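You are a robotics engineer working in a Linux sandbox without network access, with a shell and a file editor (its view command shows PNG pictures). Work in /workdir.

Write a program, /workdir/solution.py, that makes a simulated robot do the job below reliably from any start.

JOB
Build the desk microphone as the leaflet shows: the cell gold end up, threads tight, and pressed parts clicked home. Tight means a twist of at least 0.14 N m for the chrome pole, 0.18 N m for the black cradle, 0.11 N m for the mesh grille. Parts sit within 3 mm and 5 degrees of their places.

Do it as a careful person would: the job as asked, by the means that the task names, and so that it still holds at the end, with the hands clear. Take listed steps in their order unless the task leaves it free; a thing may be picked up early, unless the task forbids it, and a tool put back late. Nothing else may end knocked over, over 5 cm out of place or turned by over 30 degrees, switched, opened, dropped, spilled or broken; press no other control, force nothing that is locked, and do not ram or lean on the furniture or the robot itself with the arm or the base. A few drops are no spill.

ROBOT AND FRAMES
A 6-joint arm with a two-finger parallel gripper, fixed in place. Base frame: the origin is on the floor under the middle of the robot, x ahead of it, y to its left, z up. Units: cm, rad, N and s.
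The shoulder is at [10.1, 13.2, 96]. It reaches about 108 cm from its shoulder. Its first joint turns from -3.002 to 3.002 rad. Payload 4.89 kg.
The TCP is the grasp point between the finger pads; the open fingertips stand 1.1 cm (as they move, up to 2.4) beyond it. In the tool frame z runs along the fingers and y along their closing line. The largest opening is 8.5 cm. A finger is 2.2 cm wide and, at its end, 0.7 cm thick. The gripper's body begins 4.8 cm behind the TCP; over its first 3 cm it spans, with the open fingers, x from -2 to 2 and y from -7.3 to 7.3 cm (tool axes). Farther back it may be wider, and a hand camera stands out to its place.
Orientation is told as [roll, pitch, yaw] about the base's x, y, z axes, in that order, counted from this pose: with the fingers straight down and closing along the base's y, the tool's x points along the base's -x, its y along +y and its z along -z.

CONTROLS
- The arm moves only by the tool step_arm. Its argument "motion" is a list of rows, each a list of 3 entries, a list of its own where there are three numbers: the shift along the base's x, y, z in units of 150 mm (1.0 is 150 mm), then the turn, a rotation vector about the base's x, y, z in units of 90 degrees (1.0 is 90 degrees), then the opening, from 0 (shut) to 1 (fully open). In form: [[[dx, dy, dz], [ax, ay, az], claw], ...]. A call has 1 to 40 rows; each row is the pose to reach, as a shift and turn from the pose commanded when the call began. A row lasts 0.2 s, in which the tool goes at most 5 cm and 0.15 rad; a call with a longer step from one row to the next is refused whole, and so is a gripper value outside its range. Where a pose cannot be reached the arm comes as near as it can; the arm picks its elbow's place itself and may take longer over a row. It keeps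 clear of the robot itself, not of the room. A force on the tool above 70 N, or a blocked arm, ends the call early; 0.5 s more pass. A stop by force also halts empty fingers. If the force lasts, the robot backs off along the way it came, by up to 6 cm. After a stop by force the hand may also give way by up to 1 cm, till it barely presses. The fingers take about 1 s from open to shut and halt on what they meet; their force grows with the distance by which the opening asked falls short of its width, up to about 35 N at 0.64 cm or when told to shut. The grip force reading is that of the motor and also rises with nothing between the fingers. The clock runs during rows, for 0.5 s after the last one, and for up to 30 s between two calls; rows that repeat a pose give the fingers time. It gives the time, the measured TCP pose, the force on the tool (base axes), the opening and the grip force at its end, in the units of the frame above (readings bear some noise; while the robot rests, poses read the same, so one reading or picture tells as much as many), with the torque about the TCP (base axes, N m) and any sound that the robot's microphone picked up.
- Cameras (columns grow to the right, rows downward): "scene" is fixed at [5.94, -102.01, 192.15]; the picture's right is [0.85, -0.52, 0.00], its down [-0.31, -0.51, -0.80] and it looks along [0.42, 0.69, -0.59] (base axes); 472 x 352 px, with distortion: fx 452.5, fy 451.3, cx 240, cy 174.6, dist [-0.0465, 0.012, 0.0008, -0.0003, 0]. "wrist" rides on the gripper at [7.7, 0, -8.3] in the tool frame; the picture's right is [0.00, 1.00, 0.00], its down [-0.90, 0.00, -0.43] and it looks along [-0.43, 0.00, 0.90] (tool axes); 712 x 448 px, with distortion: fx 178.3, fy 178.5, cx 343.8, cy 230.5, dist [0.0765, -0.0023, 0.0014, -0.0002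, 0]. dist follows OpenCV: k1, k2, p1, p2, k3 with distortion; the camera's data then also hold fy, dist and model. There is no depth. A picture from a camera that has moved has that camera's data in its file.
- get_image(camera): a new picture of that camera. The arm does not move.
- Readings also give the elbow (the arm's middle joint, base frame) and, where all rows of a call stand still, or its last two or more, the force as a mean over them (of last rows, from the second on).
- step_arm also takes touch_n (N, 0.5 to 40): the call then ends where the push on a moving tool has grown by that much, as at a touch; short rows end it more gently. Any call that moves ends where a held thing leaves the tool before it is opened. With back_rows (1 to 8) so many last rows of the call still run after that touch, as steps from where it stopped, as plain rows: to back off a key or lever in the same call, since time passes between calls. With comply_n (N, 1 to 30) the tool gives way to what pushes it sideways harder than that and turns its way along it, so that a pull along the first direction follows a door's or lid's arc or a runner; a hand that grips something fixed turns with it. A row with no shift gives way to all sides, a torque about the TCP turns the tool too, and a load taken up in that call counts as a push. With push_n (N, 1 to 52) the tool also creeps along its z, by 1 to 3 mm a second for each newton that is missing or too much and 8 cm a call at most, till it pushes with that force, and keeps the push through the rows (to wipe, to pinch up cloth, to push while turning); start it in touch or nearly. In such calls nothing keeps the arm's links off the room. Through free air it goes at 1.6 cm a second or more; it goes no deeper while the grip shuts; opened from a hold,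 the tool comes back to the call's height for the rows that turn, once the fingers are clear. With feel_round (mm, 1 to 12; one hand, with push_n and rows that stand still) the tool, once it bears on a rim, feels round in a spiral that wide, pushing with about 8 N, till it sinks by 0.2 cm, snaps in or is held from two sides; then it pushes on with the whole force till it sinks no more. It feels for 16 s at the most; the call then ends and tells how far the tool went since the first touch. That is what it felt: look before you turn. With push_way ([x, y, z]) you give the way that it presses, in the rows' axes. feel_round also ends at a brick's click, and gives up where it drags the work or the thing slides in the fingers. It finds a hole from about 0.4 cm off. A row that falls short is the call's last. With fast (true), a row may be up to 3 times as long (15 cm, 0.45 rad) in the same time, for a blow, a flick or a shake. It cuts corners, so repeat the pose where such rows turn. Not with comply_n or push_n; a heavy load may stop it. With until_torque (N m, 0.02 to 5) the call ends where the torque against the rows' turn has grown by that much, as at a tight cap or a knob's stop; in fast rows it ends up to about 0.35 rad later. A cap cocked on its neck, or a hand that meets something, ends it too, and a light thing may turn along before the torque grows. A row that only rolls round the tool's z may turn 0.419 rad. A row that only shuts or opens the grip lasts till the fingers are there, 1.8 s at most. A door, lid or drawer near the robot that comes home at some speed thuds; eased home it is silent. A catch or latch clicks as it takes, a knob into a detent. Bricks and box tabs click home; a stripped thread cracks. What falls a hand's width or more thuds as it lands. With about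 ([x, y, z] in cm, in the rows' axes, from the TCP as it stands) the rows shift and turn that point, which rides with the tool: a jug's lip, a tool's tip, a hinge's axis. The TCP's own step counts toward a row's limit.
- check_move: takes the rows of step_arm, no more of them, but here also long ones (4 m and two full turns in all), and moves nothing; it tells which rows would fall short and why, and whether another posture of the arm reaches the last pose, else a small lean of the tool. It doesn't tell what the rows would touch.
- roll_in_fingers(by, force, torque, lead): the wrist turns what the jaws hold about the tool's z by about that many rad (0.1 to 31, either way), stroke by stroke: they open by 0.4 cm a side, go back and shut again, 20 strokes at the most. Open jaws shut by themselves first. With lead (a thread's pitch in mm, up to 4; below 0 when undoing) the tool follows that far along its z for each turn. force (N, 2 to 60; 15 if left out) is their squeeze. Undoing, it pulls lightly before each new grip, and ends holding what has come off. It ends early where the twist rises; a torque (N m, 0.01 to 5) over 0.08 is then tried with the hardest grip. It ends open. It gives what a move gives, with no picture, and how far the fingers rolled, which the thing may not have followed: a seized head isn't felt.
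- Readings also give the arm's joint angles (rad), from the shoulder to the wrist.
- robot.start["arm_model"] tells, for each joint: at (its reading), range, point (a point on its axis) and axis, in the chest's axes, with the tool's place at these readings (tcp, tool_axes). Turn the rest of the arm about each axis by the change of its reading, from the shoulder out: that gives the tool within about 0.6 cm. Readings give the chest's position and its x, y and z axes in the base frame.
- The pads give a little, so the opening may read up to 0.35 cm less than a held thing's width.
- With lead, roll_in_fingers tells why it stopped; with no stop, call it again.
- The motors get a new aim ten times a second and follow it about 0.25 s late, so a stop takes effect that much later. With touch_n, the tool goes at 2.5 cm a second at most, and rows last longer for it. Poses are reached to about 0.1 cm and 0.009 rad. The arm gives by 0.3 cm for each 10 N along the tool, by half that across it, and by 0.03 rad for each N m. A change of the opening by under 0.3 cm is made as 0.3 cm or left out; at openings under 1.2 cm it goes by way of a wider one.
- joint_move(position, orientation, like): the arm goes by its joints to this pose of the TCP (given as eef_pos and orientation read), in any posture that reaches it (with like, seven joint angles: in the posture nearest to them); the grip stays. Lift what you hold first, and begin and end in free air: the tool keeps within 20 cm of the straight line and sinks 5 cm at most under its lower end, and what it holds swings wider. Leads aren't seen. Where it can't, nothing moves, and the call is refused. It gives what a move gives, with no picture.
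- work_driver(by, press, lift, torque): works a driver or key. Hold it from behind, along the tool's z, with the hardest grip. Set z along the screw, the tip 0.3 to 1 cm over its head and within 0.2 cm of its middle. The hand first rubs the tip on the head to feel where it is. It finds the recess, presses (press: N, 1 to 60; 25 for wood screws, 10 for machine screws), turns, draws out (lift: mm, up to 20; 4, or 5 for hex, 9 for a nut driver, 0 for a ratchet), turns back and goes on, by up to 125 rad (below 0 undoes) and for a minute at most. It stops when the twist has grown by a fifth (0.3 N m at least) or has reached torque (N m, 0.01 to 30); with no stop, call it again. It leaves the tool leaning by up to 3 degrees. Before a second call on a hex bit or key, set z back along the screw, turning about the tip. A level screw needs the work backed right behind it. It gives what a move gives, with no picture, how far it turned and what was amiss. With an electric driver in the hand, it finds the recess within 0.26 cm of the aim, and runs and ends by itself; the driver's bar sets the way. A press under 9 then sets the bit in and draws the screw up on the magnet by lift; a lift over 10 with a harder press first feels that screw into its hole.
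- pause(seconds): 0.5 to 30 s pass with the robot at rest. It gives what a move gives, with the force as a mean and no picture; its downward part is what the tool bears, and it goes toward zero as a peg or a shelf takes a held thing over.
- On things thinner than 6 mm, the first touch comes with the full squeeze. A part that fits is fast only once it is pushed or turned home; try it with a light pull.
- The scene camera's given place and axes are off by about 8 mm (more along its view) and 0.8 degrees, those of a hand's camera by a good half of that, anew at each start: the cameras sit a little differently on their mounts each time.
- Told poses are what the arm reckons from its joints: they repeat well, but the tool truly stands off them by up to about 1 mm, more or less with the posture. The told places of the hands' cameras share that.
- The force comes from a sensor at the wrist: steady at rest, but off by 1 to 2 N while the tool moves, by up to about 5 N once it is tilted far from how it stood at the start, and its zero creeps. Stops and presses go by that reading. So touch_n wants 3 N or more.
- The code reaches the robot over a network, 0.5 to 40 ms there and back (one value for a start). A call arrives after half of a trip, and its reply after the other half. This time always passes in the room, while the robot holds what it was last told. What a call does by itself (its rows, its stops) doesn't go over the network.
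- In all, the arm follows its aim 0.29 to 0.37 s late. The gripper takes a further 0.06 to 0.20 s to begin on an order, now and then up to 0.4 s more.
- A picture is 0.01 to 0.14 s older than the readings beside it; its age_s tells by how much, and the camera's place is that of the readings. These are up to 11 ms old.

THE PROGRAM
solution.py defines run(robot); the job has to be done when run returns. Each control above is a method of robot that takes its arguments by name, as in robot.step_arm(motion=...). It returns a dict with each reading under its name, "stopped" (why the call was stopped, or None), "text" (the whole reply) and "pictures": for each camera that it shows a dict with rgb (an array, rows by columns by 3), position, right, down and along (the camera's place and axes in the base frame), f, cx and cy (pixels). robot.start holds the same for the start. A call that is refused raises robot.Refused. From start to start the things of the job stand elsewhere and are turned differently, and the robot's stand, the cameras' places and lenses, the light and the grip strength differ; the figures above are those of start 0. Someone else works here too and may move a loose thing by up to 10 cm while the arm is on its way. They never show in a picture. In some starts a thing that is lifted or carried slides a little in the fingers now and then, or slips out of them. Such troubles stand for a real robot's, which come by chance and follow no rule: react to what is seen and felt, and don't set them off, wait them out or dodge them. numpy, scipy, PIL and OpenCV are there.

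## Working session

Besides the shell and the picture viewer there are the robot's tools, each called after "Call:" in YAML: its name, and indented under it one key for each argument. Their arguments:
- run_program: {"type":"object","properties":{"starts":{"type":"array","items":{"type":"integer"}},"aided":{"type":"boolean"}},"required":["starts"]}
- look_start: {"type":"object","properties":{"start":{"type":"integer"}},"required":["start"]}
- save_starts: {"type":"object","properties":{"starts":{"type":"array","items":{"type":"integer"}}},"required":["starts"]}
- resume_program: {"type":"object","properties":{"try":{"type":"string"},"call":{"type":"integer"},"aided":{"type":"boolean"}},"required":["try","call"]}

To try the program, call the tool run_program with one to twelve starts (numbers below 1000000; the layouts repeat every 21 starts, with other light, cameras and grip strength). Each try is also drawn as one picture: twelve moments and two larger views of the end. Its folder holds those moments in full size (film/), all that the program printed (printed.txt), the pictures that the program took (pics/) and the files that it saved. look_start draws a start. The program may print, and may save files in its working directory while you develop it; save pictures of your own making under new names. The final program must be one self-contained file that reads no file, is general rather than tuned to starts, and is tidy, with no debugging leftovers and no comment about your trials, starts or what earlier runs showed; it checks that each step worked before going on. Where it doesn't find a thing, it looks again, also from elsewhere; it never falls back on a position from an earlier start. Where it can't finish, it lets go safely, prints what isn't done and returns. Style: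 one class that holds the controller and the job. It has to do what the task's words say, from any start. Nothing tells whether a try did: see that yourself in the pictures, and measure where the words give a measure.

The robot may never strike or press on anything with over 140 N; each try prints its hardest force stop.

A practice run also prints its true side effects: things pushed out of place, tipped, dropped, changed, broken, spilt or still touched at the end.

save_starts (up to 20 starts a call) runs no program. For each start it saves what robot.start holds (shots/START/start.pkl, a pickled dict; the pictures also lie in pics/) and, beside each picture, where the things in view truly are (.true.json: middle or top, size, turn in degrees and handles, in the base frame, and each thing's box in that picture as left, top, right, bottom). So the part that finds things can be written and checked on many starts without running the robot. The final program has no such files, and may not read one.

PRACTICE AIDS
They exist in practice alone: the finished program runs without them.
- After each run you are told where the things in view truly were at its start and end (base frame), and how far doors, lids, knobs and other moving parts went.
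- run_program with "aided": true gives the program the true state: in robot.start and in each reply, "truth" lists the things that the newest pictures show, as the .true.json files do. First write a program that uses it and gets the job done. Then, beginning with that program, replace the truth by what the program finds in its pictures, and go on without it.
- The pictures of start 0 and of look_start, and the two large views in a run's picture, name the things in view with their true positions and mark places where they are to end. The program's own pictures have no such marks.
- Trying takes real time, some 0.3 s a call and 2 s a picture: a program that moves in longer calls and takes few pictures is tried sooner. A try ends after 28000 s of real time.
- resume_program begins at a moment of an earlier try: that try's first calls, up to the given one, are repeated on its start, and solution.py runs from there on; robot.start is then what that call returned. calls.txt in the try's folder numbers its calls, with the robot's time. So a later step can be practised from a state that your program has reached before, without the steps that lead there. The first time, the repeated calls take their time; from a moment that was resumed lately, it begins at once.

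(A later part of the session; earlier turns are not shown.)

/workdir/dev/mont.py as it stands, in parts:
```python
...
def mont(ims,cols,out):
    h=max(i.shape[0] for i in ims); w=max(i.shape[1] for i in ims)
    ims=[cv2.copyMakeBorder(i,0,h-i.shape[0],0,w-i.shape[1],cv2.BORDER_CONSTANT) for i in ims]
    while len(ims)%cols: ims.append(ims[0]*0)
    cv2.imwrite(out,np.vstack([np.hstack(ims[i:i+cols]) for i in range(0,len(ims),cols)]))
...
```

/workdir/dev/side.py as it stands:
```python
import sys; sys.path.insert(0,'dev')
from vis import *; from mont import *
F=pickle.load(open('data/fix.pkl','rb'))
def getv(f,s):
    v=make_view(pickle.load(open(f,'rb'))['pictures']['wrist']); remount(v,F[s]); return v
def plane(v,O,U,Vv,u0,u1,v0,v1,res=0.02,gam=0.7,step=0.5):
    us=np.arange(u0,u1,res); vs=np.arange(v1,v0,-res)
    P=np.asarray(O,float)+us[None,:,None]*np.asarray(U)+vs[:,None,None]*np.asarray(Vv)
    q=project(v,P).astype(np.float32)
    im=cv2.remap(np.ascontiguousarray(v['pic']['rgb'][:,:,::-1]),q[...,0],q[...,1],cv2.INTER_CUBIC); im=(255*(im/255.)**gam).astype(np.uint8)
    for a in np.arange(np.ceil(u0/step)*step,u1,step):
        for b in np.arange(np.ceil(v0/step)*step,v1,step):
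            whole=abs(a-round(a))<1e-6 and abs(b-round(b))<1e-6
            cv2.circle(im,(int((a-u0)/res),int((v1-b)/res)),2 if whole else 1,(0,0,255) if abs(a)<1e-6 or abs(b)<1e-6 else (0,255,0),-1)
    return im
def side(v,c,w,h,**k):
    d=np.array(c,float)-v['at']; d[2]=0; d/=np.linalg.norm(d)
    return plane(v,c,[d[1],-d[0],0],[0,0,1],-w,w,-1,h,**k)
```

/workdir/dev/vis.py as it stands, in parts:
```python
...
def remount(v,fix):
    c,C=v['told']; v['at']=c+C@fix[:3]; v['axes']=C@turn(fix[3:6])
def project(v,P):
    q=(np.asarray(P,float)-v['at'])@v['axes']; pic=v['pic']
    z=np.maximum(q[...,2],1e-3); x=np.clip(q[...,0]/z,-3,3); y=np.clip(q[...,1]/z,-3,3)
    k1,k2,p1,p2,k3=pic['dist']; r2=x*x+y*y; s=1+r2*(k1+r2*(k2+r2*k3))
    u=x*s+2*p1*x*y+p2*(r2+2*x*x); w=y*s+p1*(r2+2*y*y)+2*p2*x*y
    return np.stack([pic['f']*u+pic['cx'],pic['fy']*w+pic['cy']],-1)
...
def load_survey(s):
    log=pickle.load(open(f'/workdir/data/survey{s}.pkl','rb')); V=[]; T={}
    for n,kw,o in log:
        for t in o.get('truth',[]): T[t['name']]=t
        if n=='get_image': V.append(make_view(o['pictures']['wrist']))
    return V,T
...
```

```bash
cd /workdir; python3 - <<'E'
import sys; sys.path.insert(0,'dev')
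from side import *
d='runs/005_start2/'
k=dict(res=0.018)
ims=[plane(getv(d+'barrel_top.pkl',2),[74.7,32.4,81.7],[0,-1,0],[1,0,0],-4,4,-5,5,**k)]
ims+=[plane(getv(d+'grille_top.pkl',2),[84,18.8,81.9],[0,-1,0],[1,0,0],-4,4,-5,5,**k)]
ims+=[side(getv(d+'cradle_obl2.pkl',2),[84.1,28.9,79.8],4,9,gam=.5,**k),side(getv(d+'capsule_obl2.pkl',2),[73.2,24.1,79.8],4,9,**k)]
V,T=load_survey(17)
for v in V: remount(v,F[17])
c=T['microphone barrel']['centre']
ims+=[plane(V[i],c,[0,-1,0],[1,0,0],-5,5,-5,5,res=0.0225) for i in (1,3)]
ims+=[plane(V[1],T['mesh grille']['centre'],[0,-1,0],[1,0,0],-5,5,-5,5,res=0.0225)]
V,T=load_survey(14)
for v in V: remount(v,F[14])
ims+=[side(V[1],[84,-5.8,80],7,9,res=0.0315,step=1)]
mont(ims,4,'pics/a.png')
E
```

```text
(no output)
```

View /workdir/pics/a.png

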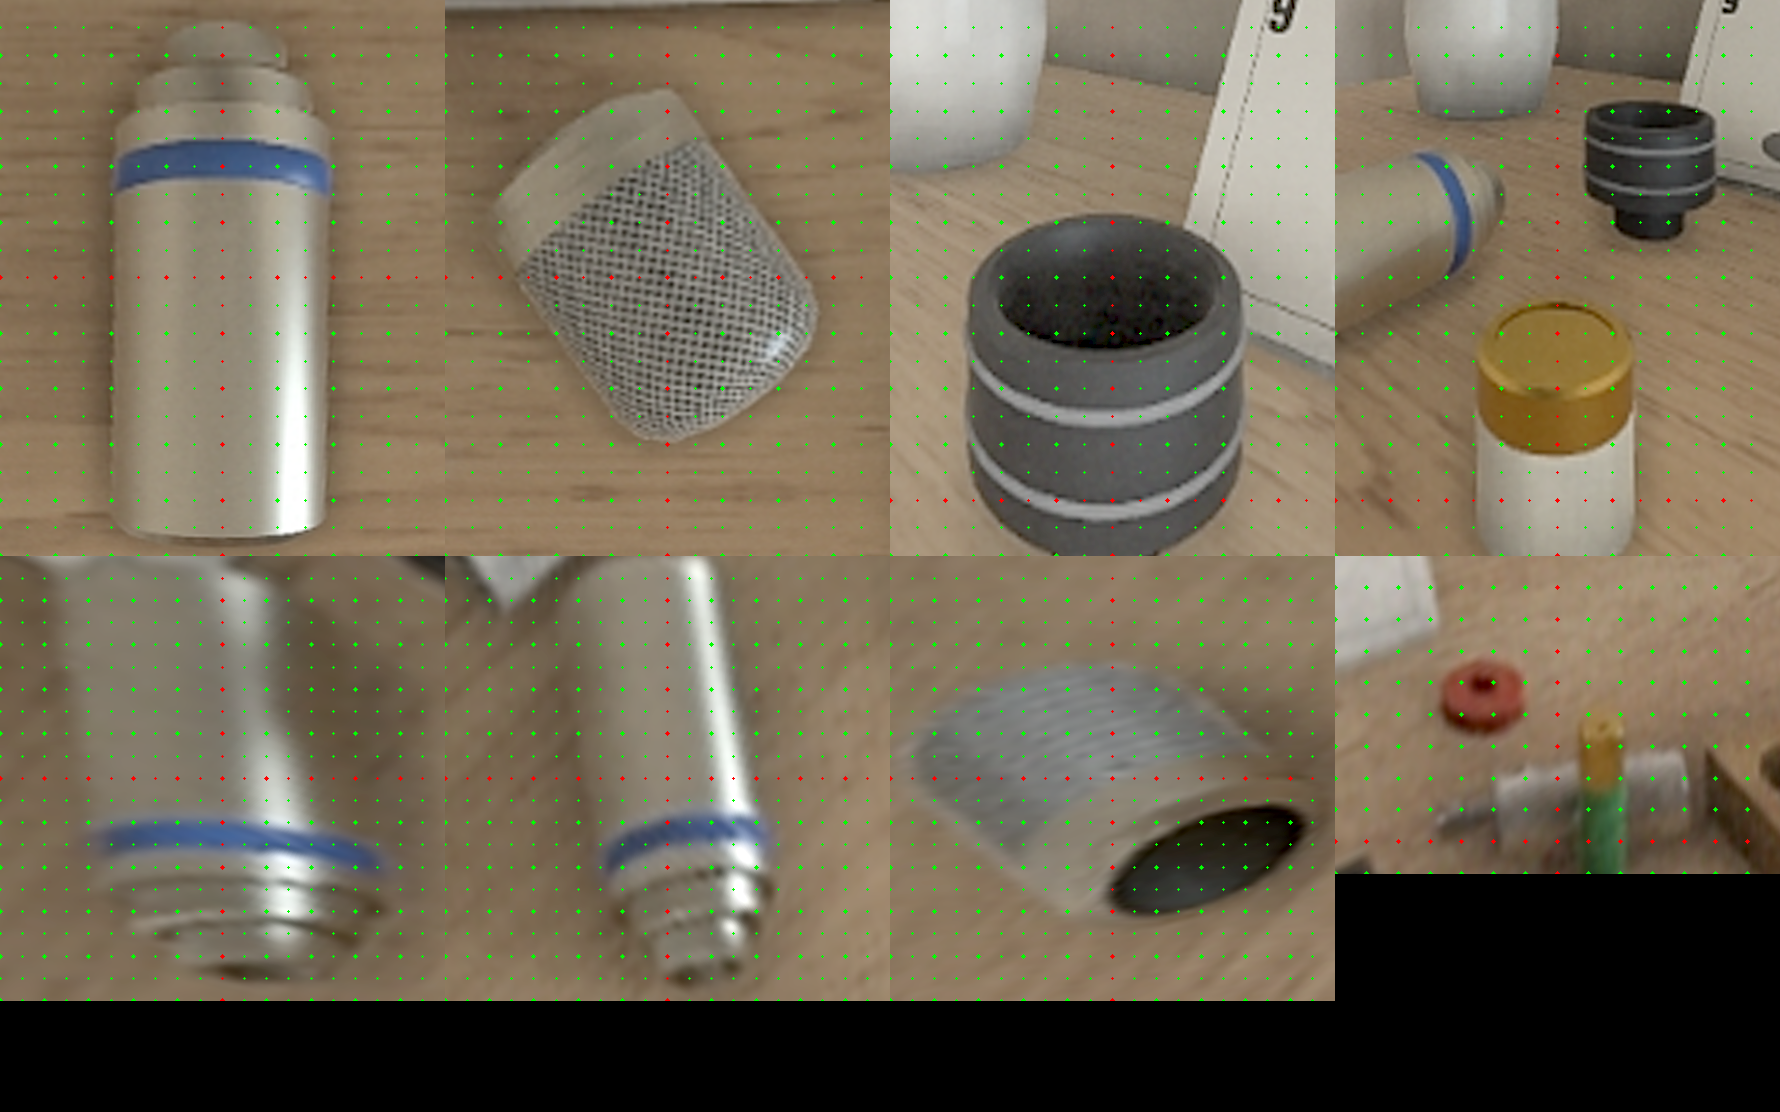

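```bash
cd /workdir; ls; ls dev data runs | head -100; cat dev/exlib.py; cat dev/kin.py; cat dev/rec.py
```

```text
data
dev
pics
runs
shots
solution.py
start0
tab.py
data:
fix.pkl
survey0.pkl
survey1.pkl
survey10.pkl
survey11.pkl
survey12.pkl
survey13.pkl
survey14.pkl
survey15.pkl
survey16.pkl
survey17.pkl
survey18.pkl
survey19.pkl
survey2.pkl
survey20.pkl
survey3.pkl
survey4.pkl
survey5.pkl
survey6.pkl
survey7.pkl
survey8.pkl
survey9.pkl

dev:
calib.py
calib2.py
cam.py
chk_fing.py
ex1.py
ex2.py
ex3.py
exlib.py
kin.py
mont.py
rec.py
side.py
vis.py

runs:
002_start1
004_start2
005_start2
007_start17
008_start0
008_start1
008_start2
008_start3
008_start4
008_start5
008_start6
008_start7
008_start8
008_start9
009_start10
009_start11
009_start12
009_start13
009_start14
009_start15
009_start16
009_start18
009_start19
009_start20
import numpy as np, pickle, time
from scipy.spatial.transform import Rotation as Rot
R0=np.diag([-1.,1,-1])
def ori2R(o): return Rot.from_euler('xyz',o).as_matrix()@R0
def R2ori(R): return Rot.from_matrix(R@R0).as_euler('xyz')
def rv(v): return Rot.from_rotvec(np.array(v,float)).as_matrix()
CAMP=np.array([7.7,0,-8.2])
class Arm:
    def __init__(s,robot):
        s.r=robot; s.last=robot.start
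        s.p=np.array(s.last['eef_pos'],float); s.R=ori2R(s.last['orientation']); s.g=min(1,s.last['opening']/8.5); s.n=0
    def rows(s,p,R,g,step=4.5,astep=0.14):
        d=np.array(p,float)-s.p; w=Rot.from_matrix(R@s.R.T).as_rotvec()
        n=max(1,int(np.ceil(max(np.linalg.norm(d)/step,np.linalg.norm(w)/astep))))
        return [[list(d*k/n/15),list(w*k/n/(np.pi/2)),g] for k in range(1,n+1)]
    def go(s,p=None,R=None,g=None,step=4.5,astep=0.14,hold=0,**kw):
        p=s.p if p is None else np.array(p,float); R=s.R if R is None else R; g=s.g if g is None else g
        rows=s.rows(p,R,g,step,astep)
        if len(rows)+hold>40:
            s.go((s.p+p)/2,rv(Rot.from_matrix(R@s.R.T).as_rotvec()/2)@s.R,g,step,astep,**kw)
            if s.last['stopped']: return s.last
            return s.go(p,R,g,step,astep,hold,**kw)
        rows+= [rows[-1]]*hold
        s.last=s.r.step_arm(motion=rows,**kw); s.g=g
        if s.last['stopped'] or 'push_n' in kw or 'comply_n' in kw:
            s.sync()
        else: s.p=p; s.R=R
        e=np.linalg.norm(np.array(s.last['eef_pos'])-p)
        if e>0.3 or s.last['stopped']: print('go',np.round(p,2),'err',round(e,2),s.last['text'])
        return s.last
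    def sync(s):
        s.p=np.array(s.last['eef_pos'],float); s.R=ori2R(s.last['orientation'])
    def pic(s,name,cam='wrist'):
        r=s.r.get_image(camera=cam)
        pickle.dump(r,open(f'{name}.pkl','wb'))
        return r
import numpy as np
SH=np.array([6.,0,96.]); UP,FORE,SIDE,LINK,HAND=42.5,39.2,13.4,10.0,24.2
def ik(p,R):
    p=np.atleast_2d(p); R=R.reshape(-1,3,3); z=R[:,:,2]
    W=p-HAND*z-SH
    rho=np.hypot(W[:,0],W[:,1])
    q1=np.arctan2(W[:,1],W[:,0])-np.arcsin(np.clip(SIDE/rho,-1,1))
    e=np.stack([np.cos(q1),np.sin(q1),0*q1],1); n=np.stack([-np.sin(q1),np.cos(q1),0*q1],1)
    u=np.cross(z,n); u/=np.linalg.norm(u,axis=1,keepdims=True)
    W1=W-LINK*u; a=(W1*e).sum(1); h=W1[:,2]; d=np.hypot(a,h)
    c=np.clip((d*d-UP**2-FORE**2)/(2*UP*FORE),-1,1); q3=np.arccos(c)
    q2=np.arctan2(a,h)-np.arctan2(FORE*np.sin(q3),UP+FORE*c)
    q4=q2+q3-np.arctan2((u*e).sum(1),u[:,2])+np.pi/2
    q5=np.arccos((z*n).sum(1))
    q6=np.arctan2((R[:,:,1]*u).sum(1),-(R[:,:,0]*u).sum(1))
    return np.stack([q1,q2,q3,q4,q5,q6],1),d
import pickle, time
class Rec:
    """dev only: logs every reply"""
    def __init__(s,r):
        s.r=r; s.start=r.start; s.Refused=r.Refused; s.log=[('start',{},r.start)]
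    def __getattr__(s,n):
        f=getattr(s.r,n)
        def g(**kw):
            o=f(**kw); s.log.append((n,kw,o)); return o
        return g
    def save(s): pickle.dump(s.log,open('log.pkl','wb'))
```

```bash
cd /workdir; cat dev/ex3.py; cat dev/vis.py; cat dev/calib.py; cat dev/chk_fing.py; cat dev/side.py; cat dev/mont.py; cat dev/tab.py
```

```text
def run(robot):
    robot=Rec(robot); a=Arm(robot)
    sc=robot.start['pictures']['scene']; aim=sc['position']+(83-sc['position'][2])/sc['along'][2]*sc['along']
    b=np.arctan2(aim[1],aim[0]-6)
    a.go([6+55*np.cos(b),55*np.sin(b),122],rv([0,0,b])@rv([0,-0.45,0])@R0,1)
    r=robot.get_image(camera='wrist')
    T={t['name']:t for t in r['truth']}
    def view(c,yaw,pitch,roll=0):
        R=Z@rv([0,0,np.radians(yaw)])@rv([0,-np.radians(pitch),0])@rv([np.radians(roll),0,0])@R0
        cp=np.array([L[0],L[1],0])+Z@np.array(c,float); p=cp-R@CAMP
        while ik(p,R)[1][0]>80: p=p-np.array([p[0]-6,p[1],0])/np.hypot(p[0]-6,p[1])
        a.go(p,R); return robot.get_image(camera='wrist')
    B=np.array(T['round stand base']['centre']); yaw=np.arctan2(B[1],B[0]-6)-np.radians(9)
    if abs(yaw)<0.2: yaw=0
    Z=rv([0,0,yaw]); L=B+Z@[20,0,0]
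    view((-48,6,108),0,45)
    view((-32,32,118),-10,15)
    view((-24,34,118),-70,0)
    view((-32,5,118),0,15)
    view((-32,-28,118),10,15)
    view((-24,-36,118),70,0)
    view((-26,-15,118),0,0)
    view((-26,22,114),0,-5)
    robot.save()
import numpy as np, cv2, pickle
from scipy.spatial.transform import Rotation
TABLE=80.0
def turn(v): return Rotation.from_rotvec(np.asarray(v,float)).as_matrix()
def make_view(pic):
    rgb=pic['rgb'].astype(np.float32)
    return dict(pic=pic,log=np.log(rgb+4.0),told=(np.asarray(pic['position'],float),np.stack([pic['right'],pic['down'],pic['along']],1).astype(float)),
                at=np.asarray(pic['position'],float),axes=np.stack([pic['right'],pic['down'],pic['along']],1).astype(float))
def remount(v,fix):
    c,C=v['told']; v['at']=c+C@fix[:3]; v['axes']=C@turn(fix[3:6])
def project(v,P):
    q=(np.asarray(P,float)-v['at'])@v['axes']; pic=v['pic']
    z=np.maximum(q[...,2],1e-3); x=np.clip(q[...,0]/z,-3,3); y=np.clip(q[...,1]/z,-3,3)
    k1,k2,p1,p2,k3=pic['dist']; r2=x*x+y*y; s=1+r2*(k1+r2*(k2+r2*k3))
    u=x*s+2*p1*x*y+p2*(r2+2*x*x); w=y*s+p1*(r2+2*y*y)+2*p2*x*y
    return np.stack([pic['f']*u+pic['cx'],pic['fy']*w+pic['cy']],-1)
def rays(v,px):
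    pic=v['pic']; K=np.array([[pic['f'],0,pic['cx']],[0,pic['fy'],pic['cy']],[0,0,1]])
    n=cv2.undistortPointsIter(np.asarray(px,float).reshape(-1,1,2),K,np.asarray(pic['dist'],float),None,None,(3,40,1e-8)).reshape(-1,2)
    d=np.c_[n,np.ones(len(n))]@v['axes'].T
    return d/np.linalg.norm(d,axis=1,keepdims=True)
def sample(im,px,border=cv2.BORDER_REPLICATE):
    q=np.asarray(px,np.float32); sh=q.shape[:-1]; q=q.reshape(-1,2); n=len(q)
    pad=(-n)%1024; q=np.r_[q,np.zeros((pad,2),np.float32)].reshape(-1,1024,2)
    o=cv2.remap(im,q,None,cv2.INTER_LINEAR,borderMode=border)
    return o.reshape((-1,)+im.shape[2:])[:n].reshape(sh+im.shape[2:])
def load_survey(s):
    log=pickle.load(open(f'/workdir/data/survey{s}.pkl','rb')); V=[]; T={}
    for n,kw,o in log:
        for t in o.get('truth',[]): T[t['name']]=t
        if n=='get_image': V.append(make_view(o['pictures']['wrist']))
    return V,T
def table_frame(T):
    f=T['fern']; Z=turn([0,0,np.radians(f['yaw']+90)]); o=np.array(f['centre'])+Z@[6.2,-40,0]; o[2]=TABLE
    return o,Z
def grid(o,Z,x0,x1,y0,y1,res,z=0):
    xs=np.arange(x1,x0,-res); ys=np.arange(y1,y0,-res)
    return o+xs[:,None,None]*Z[:,0]+ys[None,:,None]*Z[:,1]+[0,0,z]
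from vis import *
from scipy.optimize import least_squares
def seen(v,q): return (q[...,0]>12)&(q[...,0]<700)&(q[...,1]>6)&(q[...,1]<252)
def on_plane(v,px,z):
    d=rays(v,px); return v['at']+d*((z-v['at'][2])/d[:,2])[:,None]
def grain(v,G,res):
    q=project(v,G); L=sample(v['log'],q); ok=seen(v,q)&(((G-v['at'])@v['axes'][:,2])>5)
    ok&=np.linalg.norm(G-v['at'],axis=2)<1.75*(v['at'][2]-TABLE)
    if ok.sum()<100: return L[...,0]*0,ok
    ch=np.stack([L[...,0]-L[...,1],L[...,1]-L[...,2]],-1); ch=cv2.GaussianBlur(ch,(0,0),1.5)
    lum=L.mean(2); g=cv2.GaussianBlur(lum,(0,0),0.7)-cv2.GaussianBlur(lum,(0,0),3.0)
    ok&=np.linalg.norm(ch-np.median(ch[ok],0),axis=2)<0.09
    ok&=np.abs(g)<0.14
    ok&=np.abs(lum-np.median(lum[ok]))<0.4
    ok=cv2.erode(ok.astype(np.uint8),np.ones((5,5),np.uint8))>0
    return np.where(ok,g,0).astype(np.float32),ok
def matches(V,o,Z,height,reach,res=0.2,half=12):
    G=grid(o,Z,-30,4,-50,50,res); G[...,2]=height
    M=[grain(v,G,res) for v in V]; out=[]; m=half+reach
    for r in range(m,G.shape[0]-m,half):
        for c in range(m,G.shape[1]-m,half):
            good=[k for k,(g,ok) in enumerate(M) if ok[r-half:r+half+1,c-half:c+half+1].mean()>0.9]
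            for a in good:
                for b in good:
                    if b<=a: continue
                    S=cv2.matchTemplate(M[b][0][r-m:r+m+1,c-m:c+m+1],M[a][0][r-half:r+half+1,c-half:c+half+1],cv2.TM_CCOEFF_NORMED)
                    i,j=np.unravel_index(S.argmax(),S.shape)
                    if S[i,j]<0.55 or min(i,j)<1 or max(i,j)>=2*reach: continue
                    s=S[i-1:i+2,j-1:j+2].astype(float)
                    g=np.array([s[2,1]-s[0,1],s[1,2]-s[1,0]])/2
                    x=(s[2,2]+s[0,0]-s[0,2]-s[2,0])/4
                    H=-np.array([[s[2,1]+s[0,1]-2*s[1,1],x],[x,s[1,2]+s[1,0]-2*s[1,1]]])
                    if np.linalg.eigvalsh(H)[0]<0.004: continue
                    d=np.array([i,j])-reach+np.linalg.solve(H,g)
                    Wt=np.linalg.cholesky(H/(1.05-S[i,j])).T@Z[:,:2].T[:,:2]
                    out.append((a,b,project(V[a],G[r,c]),project(V[b],G[r,c]-res*(Z[:,:2]@d)),Wt))
    return out
def calibrate(V,o,Z,free_h=False,verbose=False):
    fix=np.zeros(7)
    for reach in (9,3):
        for v in V: remount(v,fix)
        M=matches(V,o,Z,TABLE+fix[6],reach)
        a,b,pa,pb,W=[np.array(x) for x in zip(*M)]
        def local(k,p):
            d=np.zeros((len(k),3))
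            for i,v in enumerate(V):
                if (k==i).any(): d[k==i]=rays(v,p[k==i])@v['axes']
            return d
        da,db=local(a,pa),local(b,pb)
        c=np.array([v['told'][0] for v in V]); C=np.array([v['told'][1] for v in V])
        def hit(k,d,f):
            at=c[k]+C[k]@f[:3]; r=np.einsum('nij,nj->ni',C[k],d@turn(f[3:6]).T)
            return (at+r*((TABLE+f[6]-at[:,2])/r[:,2])[:,None])[:,:2]
        prior=np.array([.5,.5,.5,.01,.01,.01,2 if free_h else 0.001])
        def res(f): return np.r_[np.einsum('nij,nj->ni',W,hit(a,da,f)-hit(b,db,f)).ravel()/0.03,f/prior*0.5]
        sol=least_squares(res,fix,loss='soft_l1',x_scale=prior); sol=least_squares(res,sol.x,loss='cauchy',f_scale=1.5,x_scale=prior); fix=sol.x
        if verbose: print(len(M),np.median(np.abs(sol.fun)).round(2),np.round(fix[:3],3),np.degrees(fix[3:6]).round(2),fix[6].round(3))
    for v in V: remount(v,fix)
    return fix,len(M),np.median(np.abs(sol.fun))
if __name__=='__main__':
    import time
    np.set_printoptions(precision=2,suppress=True,linewidth=170)
    F={}
    for s in range(21):
        V,T=load_survey(s); o,Z=table_frame(T); t=time.time()
        f,n,r=calibrate(V[1:],o,Z); t=time.time()-t; F[s]=f
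        g,_,_=calibrate(V[1:],o,Z,True)
        print(s,n,round(r,2),f[:3],np.degrees(f[3:6]),'| free h',g[:3]-f[:3],np.degrees(g[3:6]-f[3:6]),g[6].round(2),round(t,1))
    pickle.dump(F,open('/workdir/data/fix.pkl','wb'))
import sys; sys.path.insert(0,'dev')
from vis import *; from mont import *; from exlib import ori2R
F=pickle.load(open('data/fix.pkl','rb'))
def mount(s):
    log=pickle.load(open(f'data/survey{s}.pkl','rb')); ps=[];Cs=[]
    for n,kw,o in log:
        if 'eef_pos' in o: last=o
        if 'wrist' in o['pictures']:
            c=o['pictures']['wrist']; Rm=ori2R(last['orientation']); pm=np.array(last['eef_pos'])
            ps.append(Rm.T@(c['position']-pm)); Cs.append(Rm.T@np.stack([c['right'],c['down'],c['along']],1))
    return np.mean(ps,0),Rotation.from_matrix(Cs).mean().as_matrix()
if __name__=='__main__':
  ims=[]
  for s in (0,1,2,6,11,17,18,7):
    V,T=load_survey(s); v=V[1]; v['told']=mount(s); remount(v,F[s])
    im=v['pic']['rgb'][:,:,::-1]; z=3; x0,y0=200,230
    im=cv2.resize(np.ascontiguousarray(im[y0:y0+150,x0:x0+290]),None,fx=z,fy=z,interpolation=cv2.INTER_CUBIC); im=(255*(im/255.)**0.6).astype(np.uint8)
    for sg in(-1,1):
        P=np.array([[x,sg*y,zz] for x in(-1.1,1.1) for y in(4.25,4.95) for zz in(1.1,-2.65)])
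        q=(project(v,P)-[x0,y0]+0.5)*z-0.5
        for a in q: cv2.circle(im,tuple(np.round(a*8).astype(int)),16,(0,255,0),-1,cv2.LINE_AA,3)
    ims.append(im)
  mont(ims,2,'pics/a.png')
import sys; sys.path.insert(0,'dev')
from vis import *; from mont import *
F=pickle.load(open('data/fix.pkl','rb'))
def getv(f,s):
    v=make_view(pickle.load(open(f,'rb'))['pictures']['wrist']); remount(v,F[s]); return v
def plane(v,O,U,Vv,u0,u1,v0,v1,res=0.02,gam=0.7,step=0.5):
    us=np.arange(u0,u1,res); vs=np.arange(v1,v0,-res)
    P=np.asarray(O,float)+us[None,:,None]*np.asarray(U)+vs[:,None,None]*np.asarray(Vv)
    q=project(v,P).astype(np.float32)
    im=cv2.remap(np.ascontiguousarray(v['pic']['rgb'][:,:,::-1]),q[...,0],q[...,1],cv2.INTER_CUBIC); im=(255*(im/255.)**gam).astype(np.uint8)
    for a in np.arange(np.ceil(u0/step)*step,u1,step):
        for b in np.arange(np.ceil(v0/step)*step,v1,step):
            whole=abs(a-round(a))<1e-6 and abs(b-round(b))<1e-6
            cv2.circle(im,(int((a-u0)/res),int((v1-b)/res)),2 if whole else 1,(0,0,255) if abs(a)<1e-6 or abs(b)<1e-6 else (0,255,0),-1)
    return im
def side(v,c,w,h,**k):
    d=np.array(c,float)-v['at']; d[2]=0; d/=np.linalg.norm(d)
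    return plane(v,c,[d[1],-d[0],0],[0,0,1],-w,w,-1,h,**k)
import sys,cv2,numpy as np,pickle
def L(f):
    if f.endswith('.pkl'): return np.ascontiguousarray(pickle.load(open(f,'rb'))['pictures']['wrist']['rgb'][:,:,::-1])
    return cv2.imread(f)
def mont(ims,cols,out):
    h=max(i.shape[0] for i in ims); w=max(i.shape[1] for i in ims)
    ims=[cv2.copyMakeBorder(i,0,h-i.shape[0],0,w-i.shape[1],cv2.BORDER_CONSTANT) for i in ims]
    while len(ims)%cols: ims.append(ims[0]*0)
    cv2.imwrite(out,np.vstack([np.hstack(ims[i:i+cols]) for i in range(0,len(ims),cols)]))
def crop(im,c,w,h,z,gam=1,rot=True):
    x,y=int(c[0]-w/2),int(c[1]-h/2)
    im=cv2.getRectSubPix(im,(w,h),(float(c[0]),float(c[1])))
    im=cv2.resize(im,None,fx=z,fy=z,interpolation=cv2.INTER_CUBIC)
    if gam!=1: im=(255*(im/255.)**gam).astype(np.uint8)
    return cv2.rotate(im,cv2.ROTATE_180) if rot else imcat: dev/tab.py: No such file or directory
```

View /workdir/start0/pics/000_scene.png

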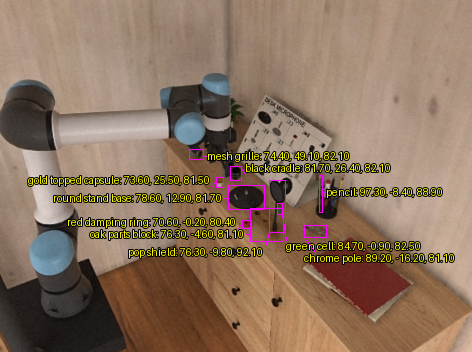

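```bash
cd /workdir; cat > dev/lay.py <<'E'
import sys; sys.path.insert(0,'dev')
from vis import *
short={'round stand base':'base','chrome pole':'pole','red damping ring':'ring','black cradle':'crad','green cell':'cell','gold topped capsule':'caps','mesh grille':'gril','pop shield':'shld','oak parts block':'blok'}
for s in range(21):
    V,T=load_survey(s)
    if s==0:
        for k,t in T.items(): print(t)
    out=[]
    for k,t in T.items():
        n=short.get(k,'barr' if 'barrel' in k else None)
        if n: out.append((n,'%s %.0f,%.0f,%.1f'%(n,*t['centre'])+('/%.0f'%t['yaw'] if n in('base','blok') else '')))
    print(s,' | '.join(x for _,x in sorted(out)))
E
python dev/lay.py; python - <<'E'
import sys; sys.path.insert(0,'/workdir/dev')
from vis import *; from mont import *
V,T=load_survey(16)
mont([v['pic']['rgb'][:,:,::-1] for v in [V[0],V[1],V[2],V[4],V[5],V[7]]],2,'/workdir/pics/a.png')
E
```

```text
{'name': 'round stand base', 'centre': [78.6, 12.9, 81.7], 'size': [14.0, 14.0, 3.4], 'yaw': -103.0, 'tilt': 0, 'foot_top_z': [80.0, 83.4]}
{'name': 'red damping ring', 'centre': [70.6, -0.2, 80.4], 'size': [3.2, 3.2, 0.9], 'yaw': 167.0, 'tilt': 0, 'foot_top_z': [80.0, 80.9]}
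{'name': 'green cell', 'centre': [84.7, -0.9, 82.5], 'size': [1.4, 1.4, 5.0], 'yaw': -77.0, 'tilt': 0, 'foot_top_z': [80.0, 85.0]}
{'name': 'chrome pole', 'centre': [89.2, -16.2, 81.1], 'size': [2.2, 2.2, 7.9], 'yaw': 122.0, 'tilt': 90, 'foot_top_z': [80.0, 82.2]}
{'name': 'black cradle', 'centre': [81.7, 26.4, 82.1], 'size': [4.8, 4.8, 4.2], 'yaw': 34.0, 'tilt': 0, 'foot_top_z': [80.0, 84.2]}
{'name': 'microphone barrel', 'centre': [85.1, 41.7, 81.9], 'size': [3.8, 3.8, 8.6], 'yaw': -100.0, 'tilt': 90, 'foot_top_z': [80.0, 83.8]}
{'name': 'gold topped capsule', 'centre': [73.6, 25.5, 81.5], 'size': [2.8, 2.8, 3.0], 'yaw': 141.0, 'tilt': 0, 'foot_top_z': [80.0, 83.0]}
{'name': 'mesh grille', 'centre': [74.4, 49.1, 82.1], 'size': [4.3, 4.3, 5.3], 'yaw': 155.0, 'tilt': 90, 'foot_top_z': [80.0, 84.3]}
{'name': 'pop shield', 'centre': [76.3, -9.8, 92.1], 'size': [1.6, 8.0, 22.7], 'yaw': 1.0, 'tilt': 0, 'foot_top_z': [80.8, 103.5]}
{'name': 'oak parts block', 'centre': [76.3, -4.6, 81.1], 'size': [15.0, 4.4, 2.2], 'yaw': -89.0, 'tilt': 0, 'foot_top_z': [80.0, 82.2]}
{'name': 'pencil', 'centre': [102.8, -11.5, 88.9], 'size': [17.2, 0.8, 0.8], 'yaw': 150.0, 'tilt': 96, 'foot_top_z': [80.3, 97.5]}
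{'name': 'leaflet', 'centre': [99.9, 19.3, 93.3], 'size': [42.0, 19.3, 26.5], 'yaw': -89.0, 'tilt': 0, 'foot_top_z': [80.0, 106.5]}
{'name': 'fern', 'centre': [93.0, 58.0, 91.9], 'size': [23.5, 23.5, 23.8], 'yaw': -90.0, 'tilt': 0, 'foot_top_z': [80.0, 103.8]}
{'name': 'pen', 'centre': [102.5, -8.6, 87.5], 'size': [14.2, 1.2, 1.0], 'yaw': -152.0, 'tilt': 91, 'foot_top_z': [80.3, 94.6]}
{'name': 'marker pen', 'centre': [100.3, -8.3, 87.1], 'size': [13.5, 2.0, 1.8], 'yaw': 17.0, 'tilt': 90, 'foot_top_z': [80.4, 93.9]}
0 barr 85,42,81.9 | base 79,13,81.7/-103 | blok 76,-5,81.1/-89 | caps 74,26,81.5 | cell 85,-1,82.5 | crad 82,26,82.1 | gril 74,49,82.1 | pole 89,-16,81.1 | ring 71,-0,80.4 | shld 76,-10,92.1
1 barr 86,32,81.9 | base 83,10,81.7/174 | blok 83,-14,81.1/-90 | caps 79,22,81.5 | cell 79,-24,82.5 | crad 88,22,82.1 | gril 79,40,82.1 | pole 92,-16,81.1 | ring 80,-2,80.4 | shld 83,-19,92.1
2 barr 75,32,81.9 | base 80,6,81.7/-87 | blok 76,-17,81.1/-90 | caps 73,24,81.5 | cell 70,-19,82.5 | crad 84,29,82.1 | gril 84,19,82.1 | pole 91,-27,81.1 | ring 91,-16,80.4 | shld 77,-23,92.1
3 barr 79,39,81.9 | base 79,16,81.7/-97 | blok 78,-12,81.1/-89 | caps 72,37,81.5 | cell 72,3,82.5 | crad 74,29,82.1 | gril 82,29,82.1 | pole 83,2,81.1 | ring 88,-8,80.4 | shld 78,-17,92.1
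4 barr 80,29,84.3 | base 85,17,81.7/-87 | blok 79,-11,81.1/-91 | caps 83,35,81.5 | cell 83,0,82.5 | crad 89,33,82.1 | gril 80,43,82.1 | pole 91,3,81.1 | ring 77,3,80.4 | shld 79,-16,92.1
5 barr 86,42,81.9 | base 83,17,81.7/11 | blok 82,-4,81.1/-89 | caps 76,41,81.5 | cell 77,5,82.5 | crad 79,33,82.1 | gril 88,32,82.1 | pole 75,-5,81.1 | ring 88,4,80.4 | shld 82,-9,92.1
6 barr 78,51,81.9 | base 80,21,81.7/-95 | blok 78,-4,81.1/-86 | caps 79,43,81.5 | cell 84,-12,82.5 | crad 86,44,82.1 | gril 82,35,82.1 | pole 73,9,81.1 | ring 88,-4,80.4 | shld 79,-10,92.1
7 barr 93,37,81.9 | base 88,12,81.7/-82 | blok 86,-10,81.1/-97 | caps 84,38,81.5 | cell 91,-14,82.5 | crad 83,25,82.1 | gril 91,29,82.6 | pole 99,-11,81.1 | ring 95,-24,80.4 | shld 85,-16,92.1
8 barr 85,29,81.9 | base 80,3,81.7/-96 | blok 79,-23,81.1/-95 | caps 85,15,81.5 | cell 87,-8,82.5 | crad 75,23,82.1 | gril 75,36,82.1 | pole 80,-10,81.1 | ring 72,-12,80.4 | shld 79,-28,92.1
9 barr 86,41,81.9 | base 84,10,81.7/-99 | blok 85,-8,81.1/-94 | caps 86,23,81.5 | cell 80,-19,82.5 | crad 82,49,82.1 | gril 87,32,82.1 | pole 79,-10,81.1 | ring 92,-12,80.4 | shld 85,-13,92.1
10 barr 80,41,81.9 | base 82,15,81.7/67 | blok 83,-12,81.1/-92 | caps 86,39,81.5 | cell 102,-19,82.5 | crad 76,-1,82.1 | gril 88,29,82.1 | pole 75,-8,81.1 | ring 94,-7,80.4 | shld 83,-17,92.1
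11 barr 70,41,81.9 | base 78,11,81.7/14 | blok 78,-12,81.1/-91 | caps 73,32,81.5 | cell 79,-2,82.5 | crad 75,24,82.1 | gril 82,33,82.1 | pole 72,-10,81.1 | ring 85,-10,80.4 | shld 78,-18,92.1
12 barr 81,35,81.9 | base 79,10,81.7/-77 | blok 74,-18,81.1/-90 | caps 70,22,81.5 | cell 75,-7,82.5 | crad 73,44,82.1 | gril 80,26,82.1 | pole 85,-8,81.1 | ring 73,31,80.4 | shld 74,-23,92.1
13 barr 83,44,81.9 | base 80,16,81.7/-91 | blok 75,-4,81.1/-107 | caps 74,48,81.5 | cell 83,-3,82.5 | crad 73,38,82.1 | gril 80,35,82.6 | pole 82,7,81.1 | ring 88,-7,80.4 | shld 74,-9,92.1
14 barr 80,42,81.9 | base 83,8,81.7/-94 | blok 79,-18,81.1/-97 | caps 82,25,81.5 | cell 82,-6,82.5 | crad 85,33,82.1 | gril 90,22,82.1 | pole 84,-6,81.1 | ring 91,-7,80.5 | shld 79,-23,92.1
15 barr 81,35,81.9 | base 81,6,81.7/-90 | blok 74,-12,81.1/-84 | caps 74,17,81.5 | cell 92,-19,82.5 | crad 79,26,82.1 | gril 83,18,82.1 | pole 88,-20,81.1 | ring 83,-8,80.4 | shld 74,-17,92.1
16 barr 93,25,84.3 | base 89,6,81.7/-100 | blok 84,-21,81.1/-94 | caps 87,30,81.5 | cell 80,-8,82.5 | crad 82,20,82.1 | gril 91,18,82.6 | pole 91,-14,81.1 | ring 91,-26,80.4 | shld 84,-26,92.1
17 barr 35,83,81.9 | base 48,64,81.7/-54 | blok 65,49,81.1/-29 | caps 28,73,81.5 | cell 73,54,82.5 | crad 40,75,82.1 | gril 24,83,82.1 | pole 61,37,81.1 | ring 56,47,80.4 | shld 69,47,92.1
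18 barr 84,43,81.9 | base 89,13,81.7/-154 | blok 88,-8,81.1/-90 | caps 83,34,81.5 | cell 95,-11,82.5 | crad 84,26,82.1 | gril 94,28,82.6 | pole 95,-2,81.1 | ring 82,0,80.4 | shld 88,-14,92.1
19 barr 83,42,81.9 | base 90,11,81.7/-79 | blok 88,-14,81.1/-81 | caps 89,35,81.5 | cell 95,-16,82.5 | crad 84,26,82.1 | gril 92,29,82.1 | pole 88,-3,81.1 | ring 95,-7,80.4 | shld 89,-19,92.1
20 barr 76,38,81.9 | base 80,17,81.7/-87 | blok 79,-1,81.1/-89 | caps 72,48,81.5 | cell 74,-12,82.5 | crad 76,28,82.1 | gril 84,30,82.1 | pole 78,-20,81.1 | ring 88,-10,80.4 | shld 79,-6,92.1
```

View /workdir/pics/a.png

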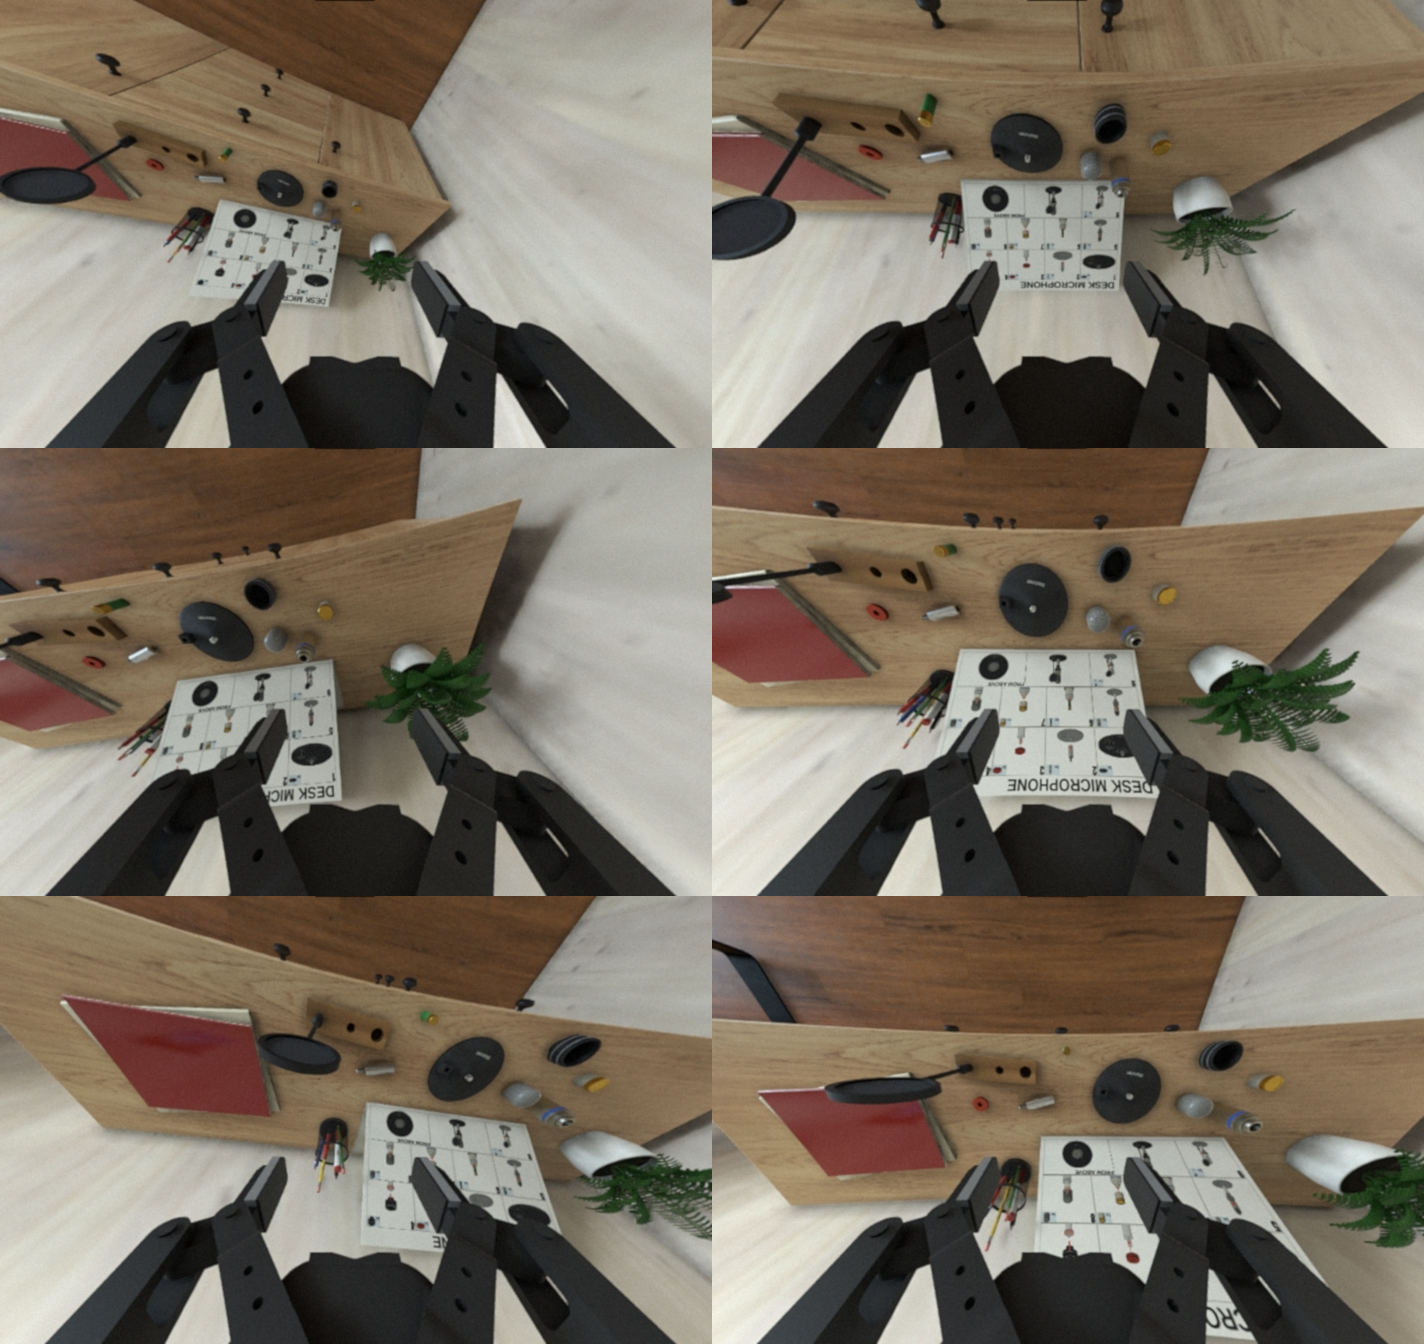

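```bash
cd /workdir; cat > dev/top.py <<'E'
import sys; sys.path.insert(0,'dev')
from side import *
s=int(sys.argv[1]); V,T=load_survey(s)
for v in V: remount(v,F[s])
ims=[]
for name,z in (('chrome pole',81.1),('microphone barrel',81.9),('mesh grille',82.1)):
    c=np.array(T[name]['centre']); print(name,T[name])
    best=sorted(V[1:],key=lambda v:np.linalg.norm(v['at']-c))
    best=[v for v in best if project(v,c)[1]<250][:2]
    for v in best: ims.append(plane(v,[c[0],c[1],z],[0,-1,0],[1,0,0],-7,7,-7,7,res=0.03,step=1))
print(T['round stand base'])
mont(ims[0::2]+ims[1::2],3,'pics/a.png')
E
python dev/top.py 3
```

```text
chrome pole {'name': 'chrome pole', 'centre': [82.6, 2.0, 81.1], 'size': [2.2, 2.2, 7.9], 'yaw': 119.0, 'tilt': 90, 'foot_top_z': [80.0, 82.2]}
microphone barrel {'name': 'microphone barrel', 'centre': [79.4, 39.2, 81.9], 'size': [3.8, 3.8, 8.6], 'yaw': 174.0, 'tilt': 90, 'foot_top_z': [80.0, 83.8]}
mesh grille {'name': 'mesh grille', 'centre': [82.0, 29.1, 82.1], 'size': [4.3, 4.3, 5.3], 'yaw': 114.0, 'tilt': 90, 'foot_top_z': [80.0, 84.3]}
{'name': 'round stand base', 'centre': [78.6, 15.8, 81.7], 'size': [14.0, 14.0, 3.4], 'yaw': -97.0, 'tilt': 0, 'foot_top_z': [80.0, 83.4]}
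```

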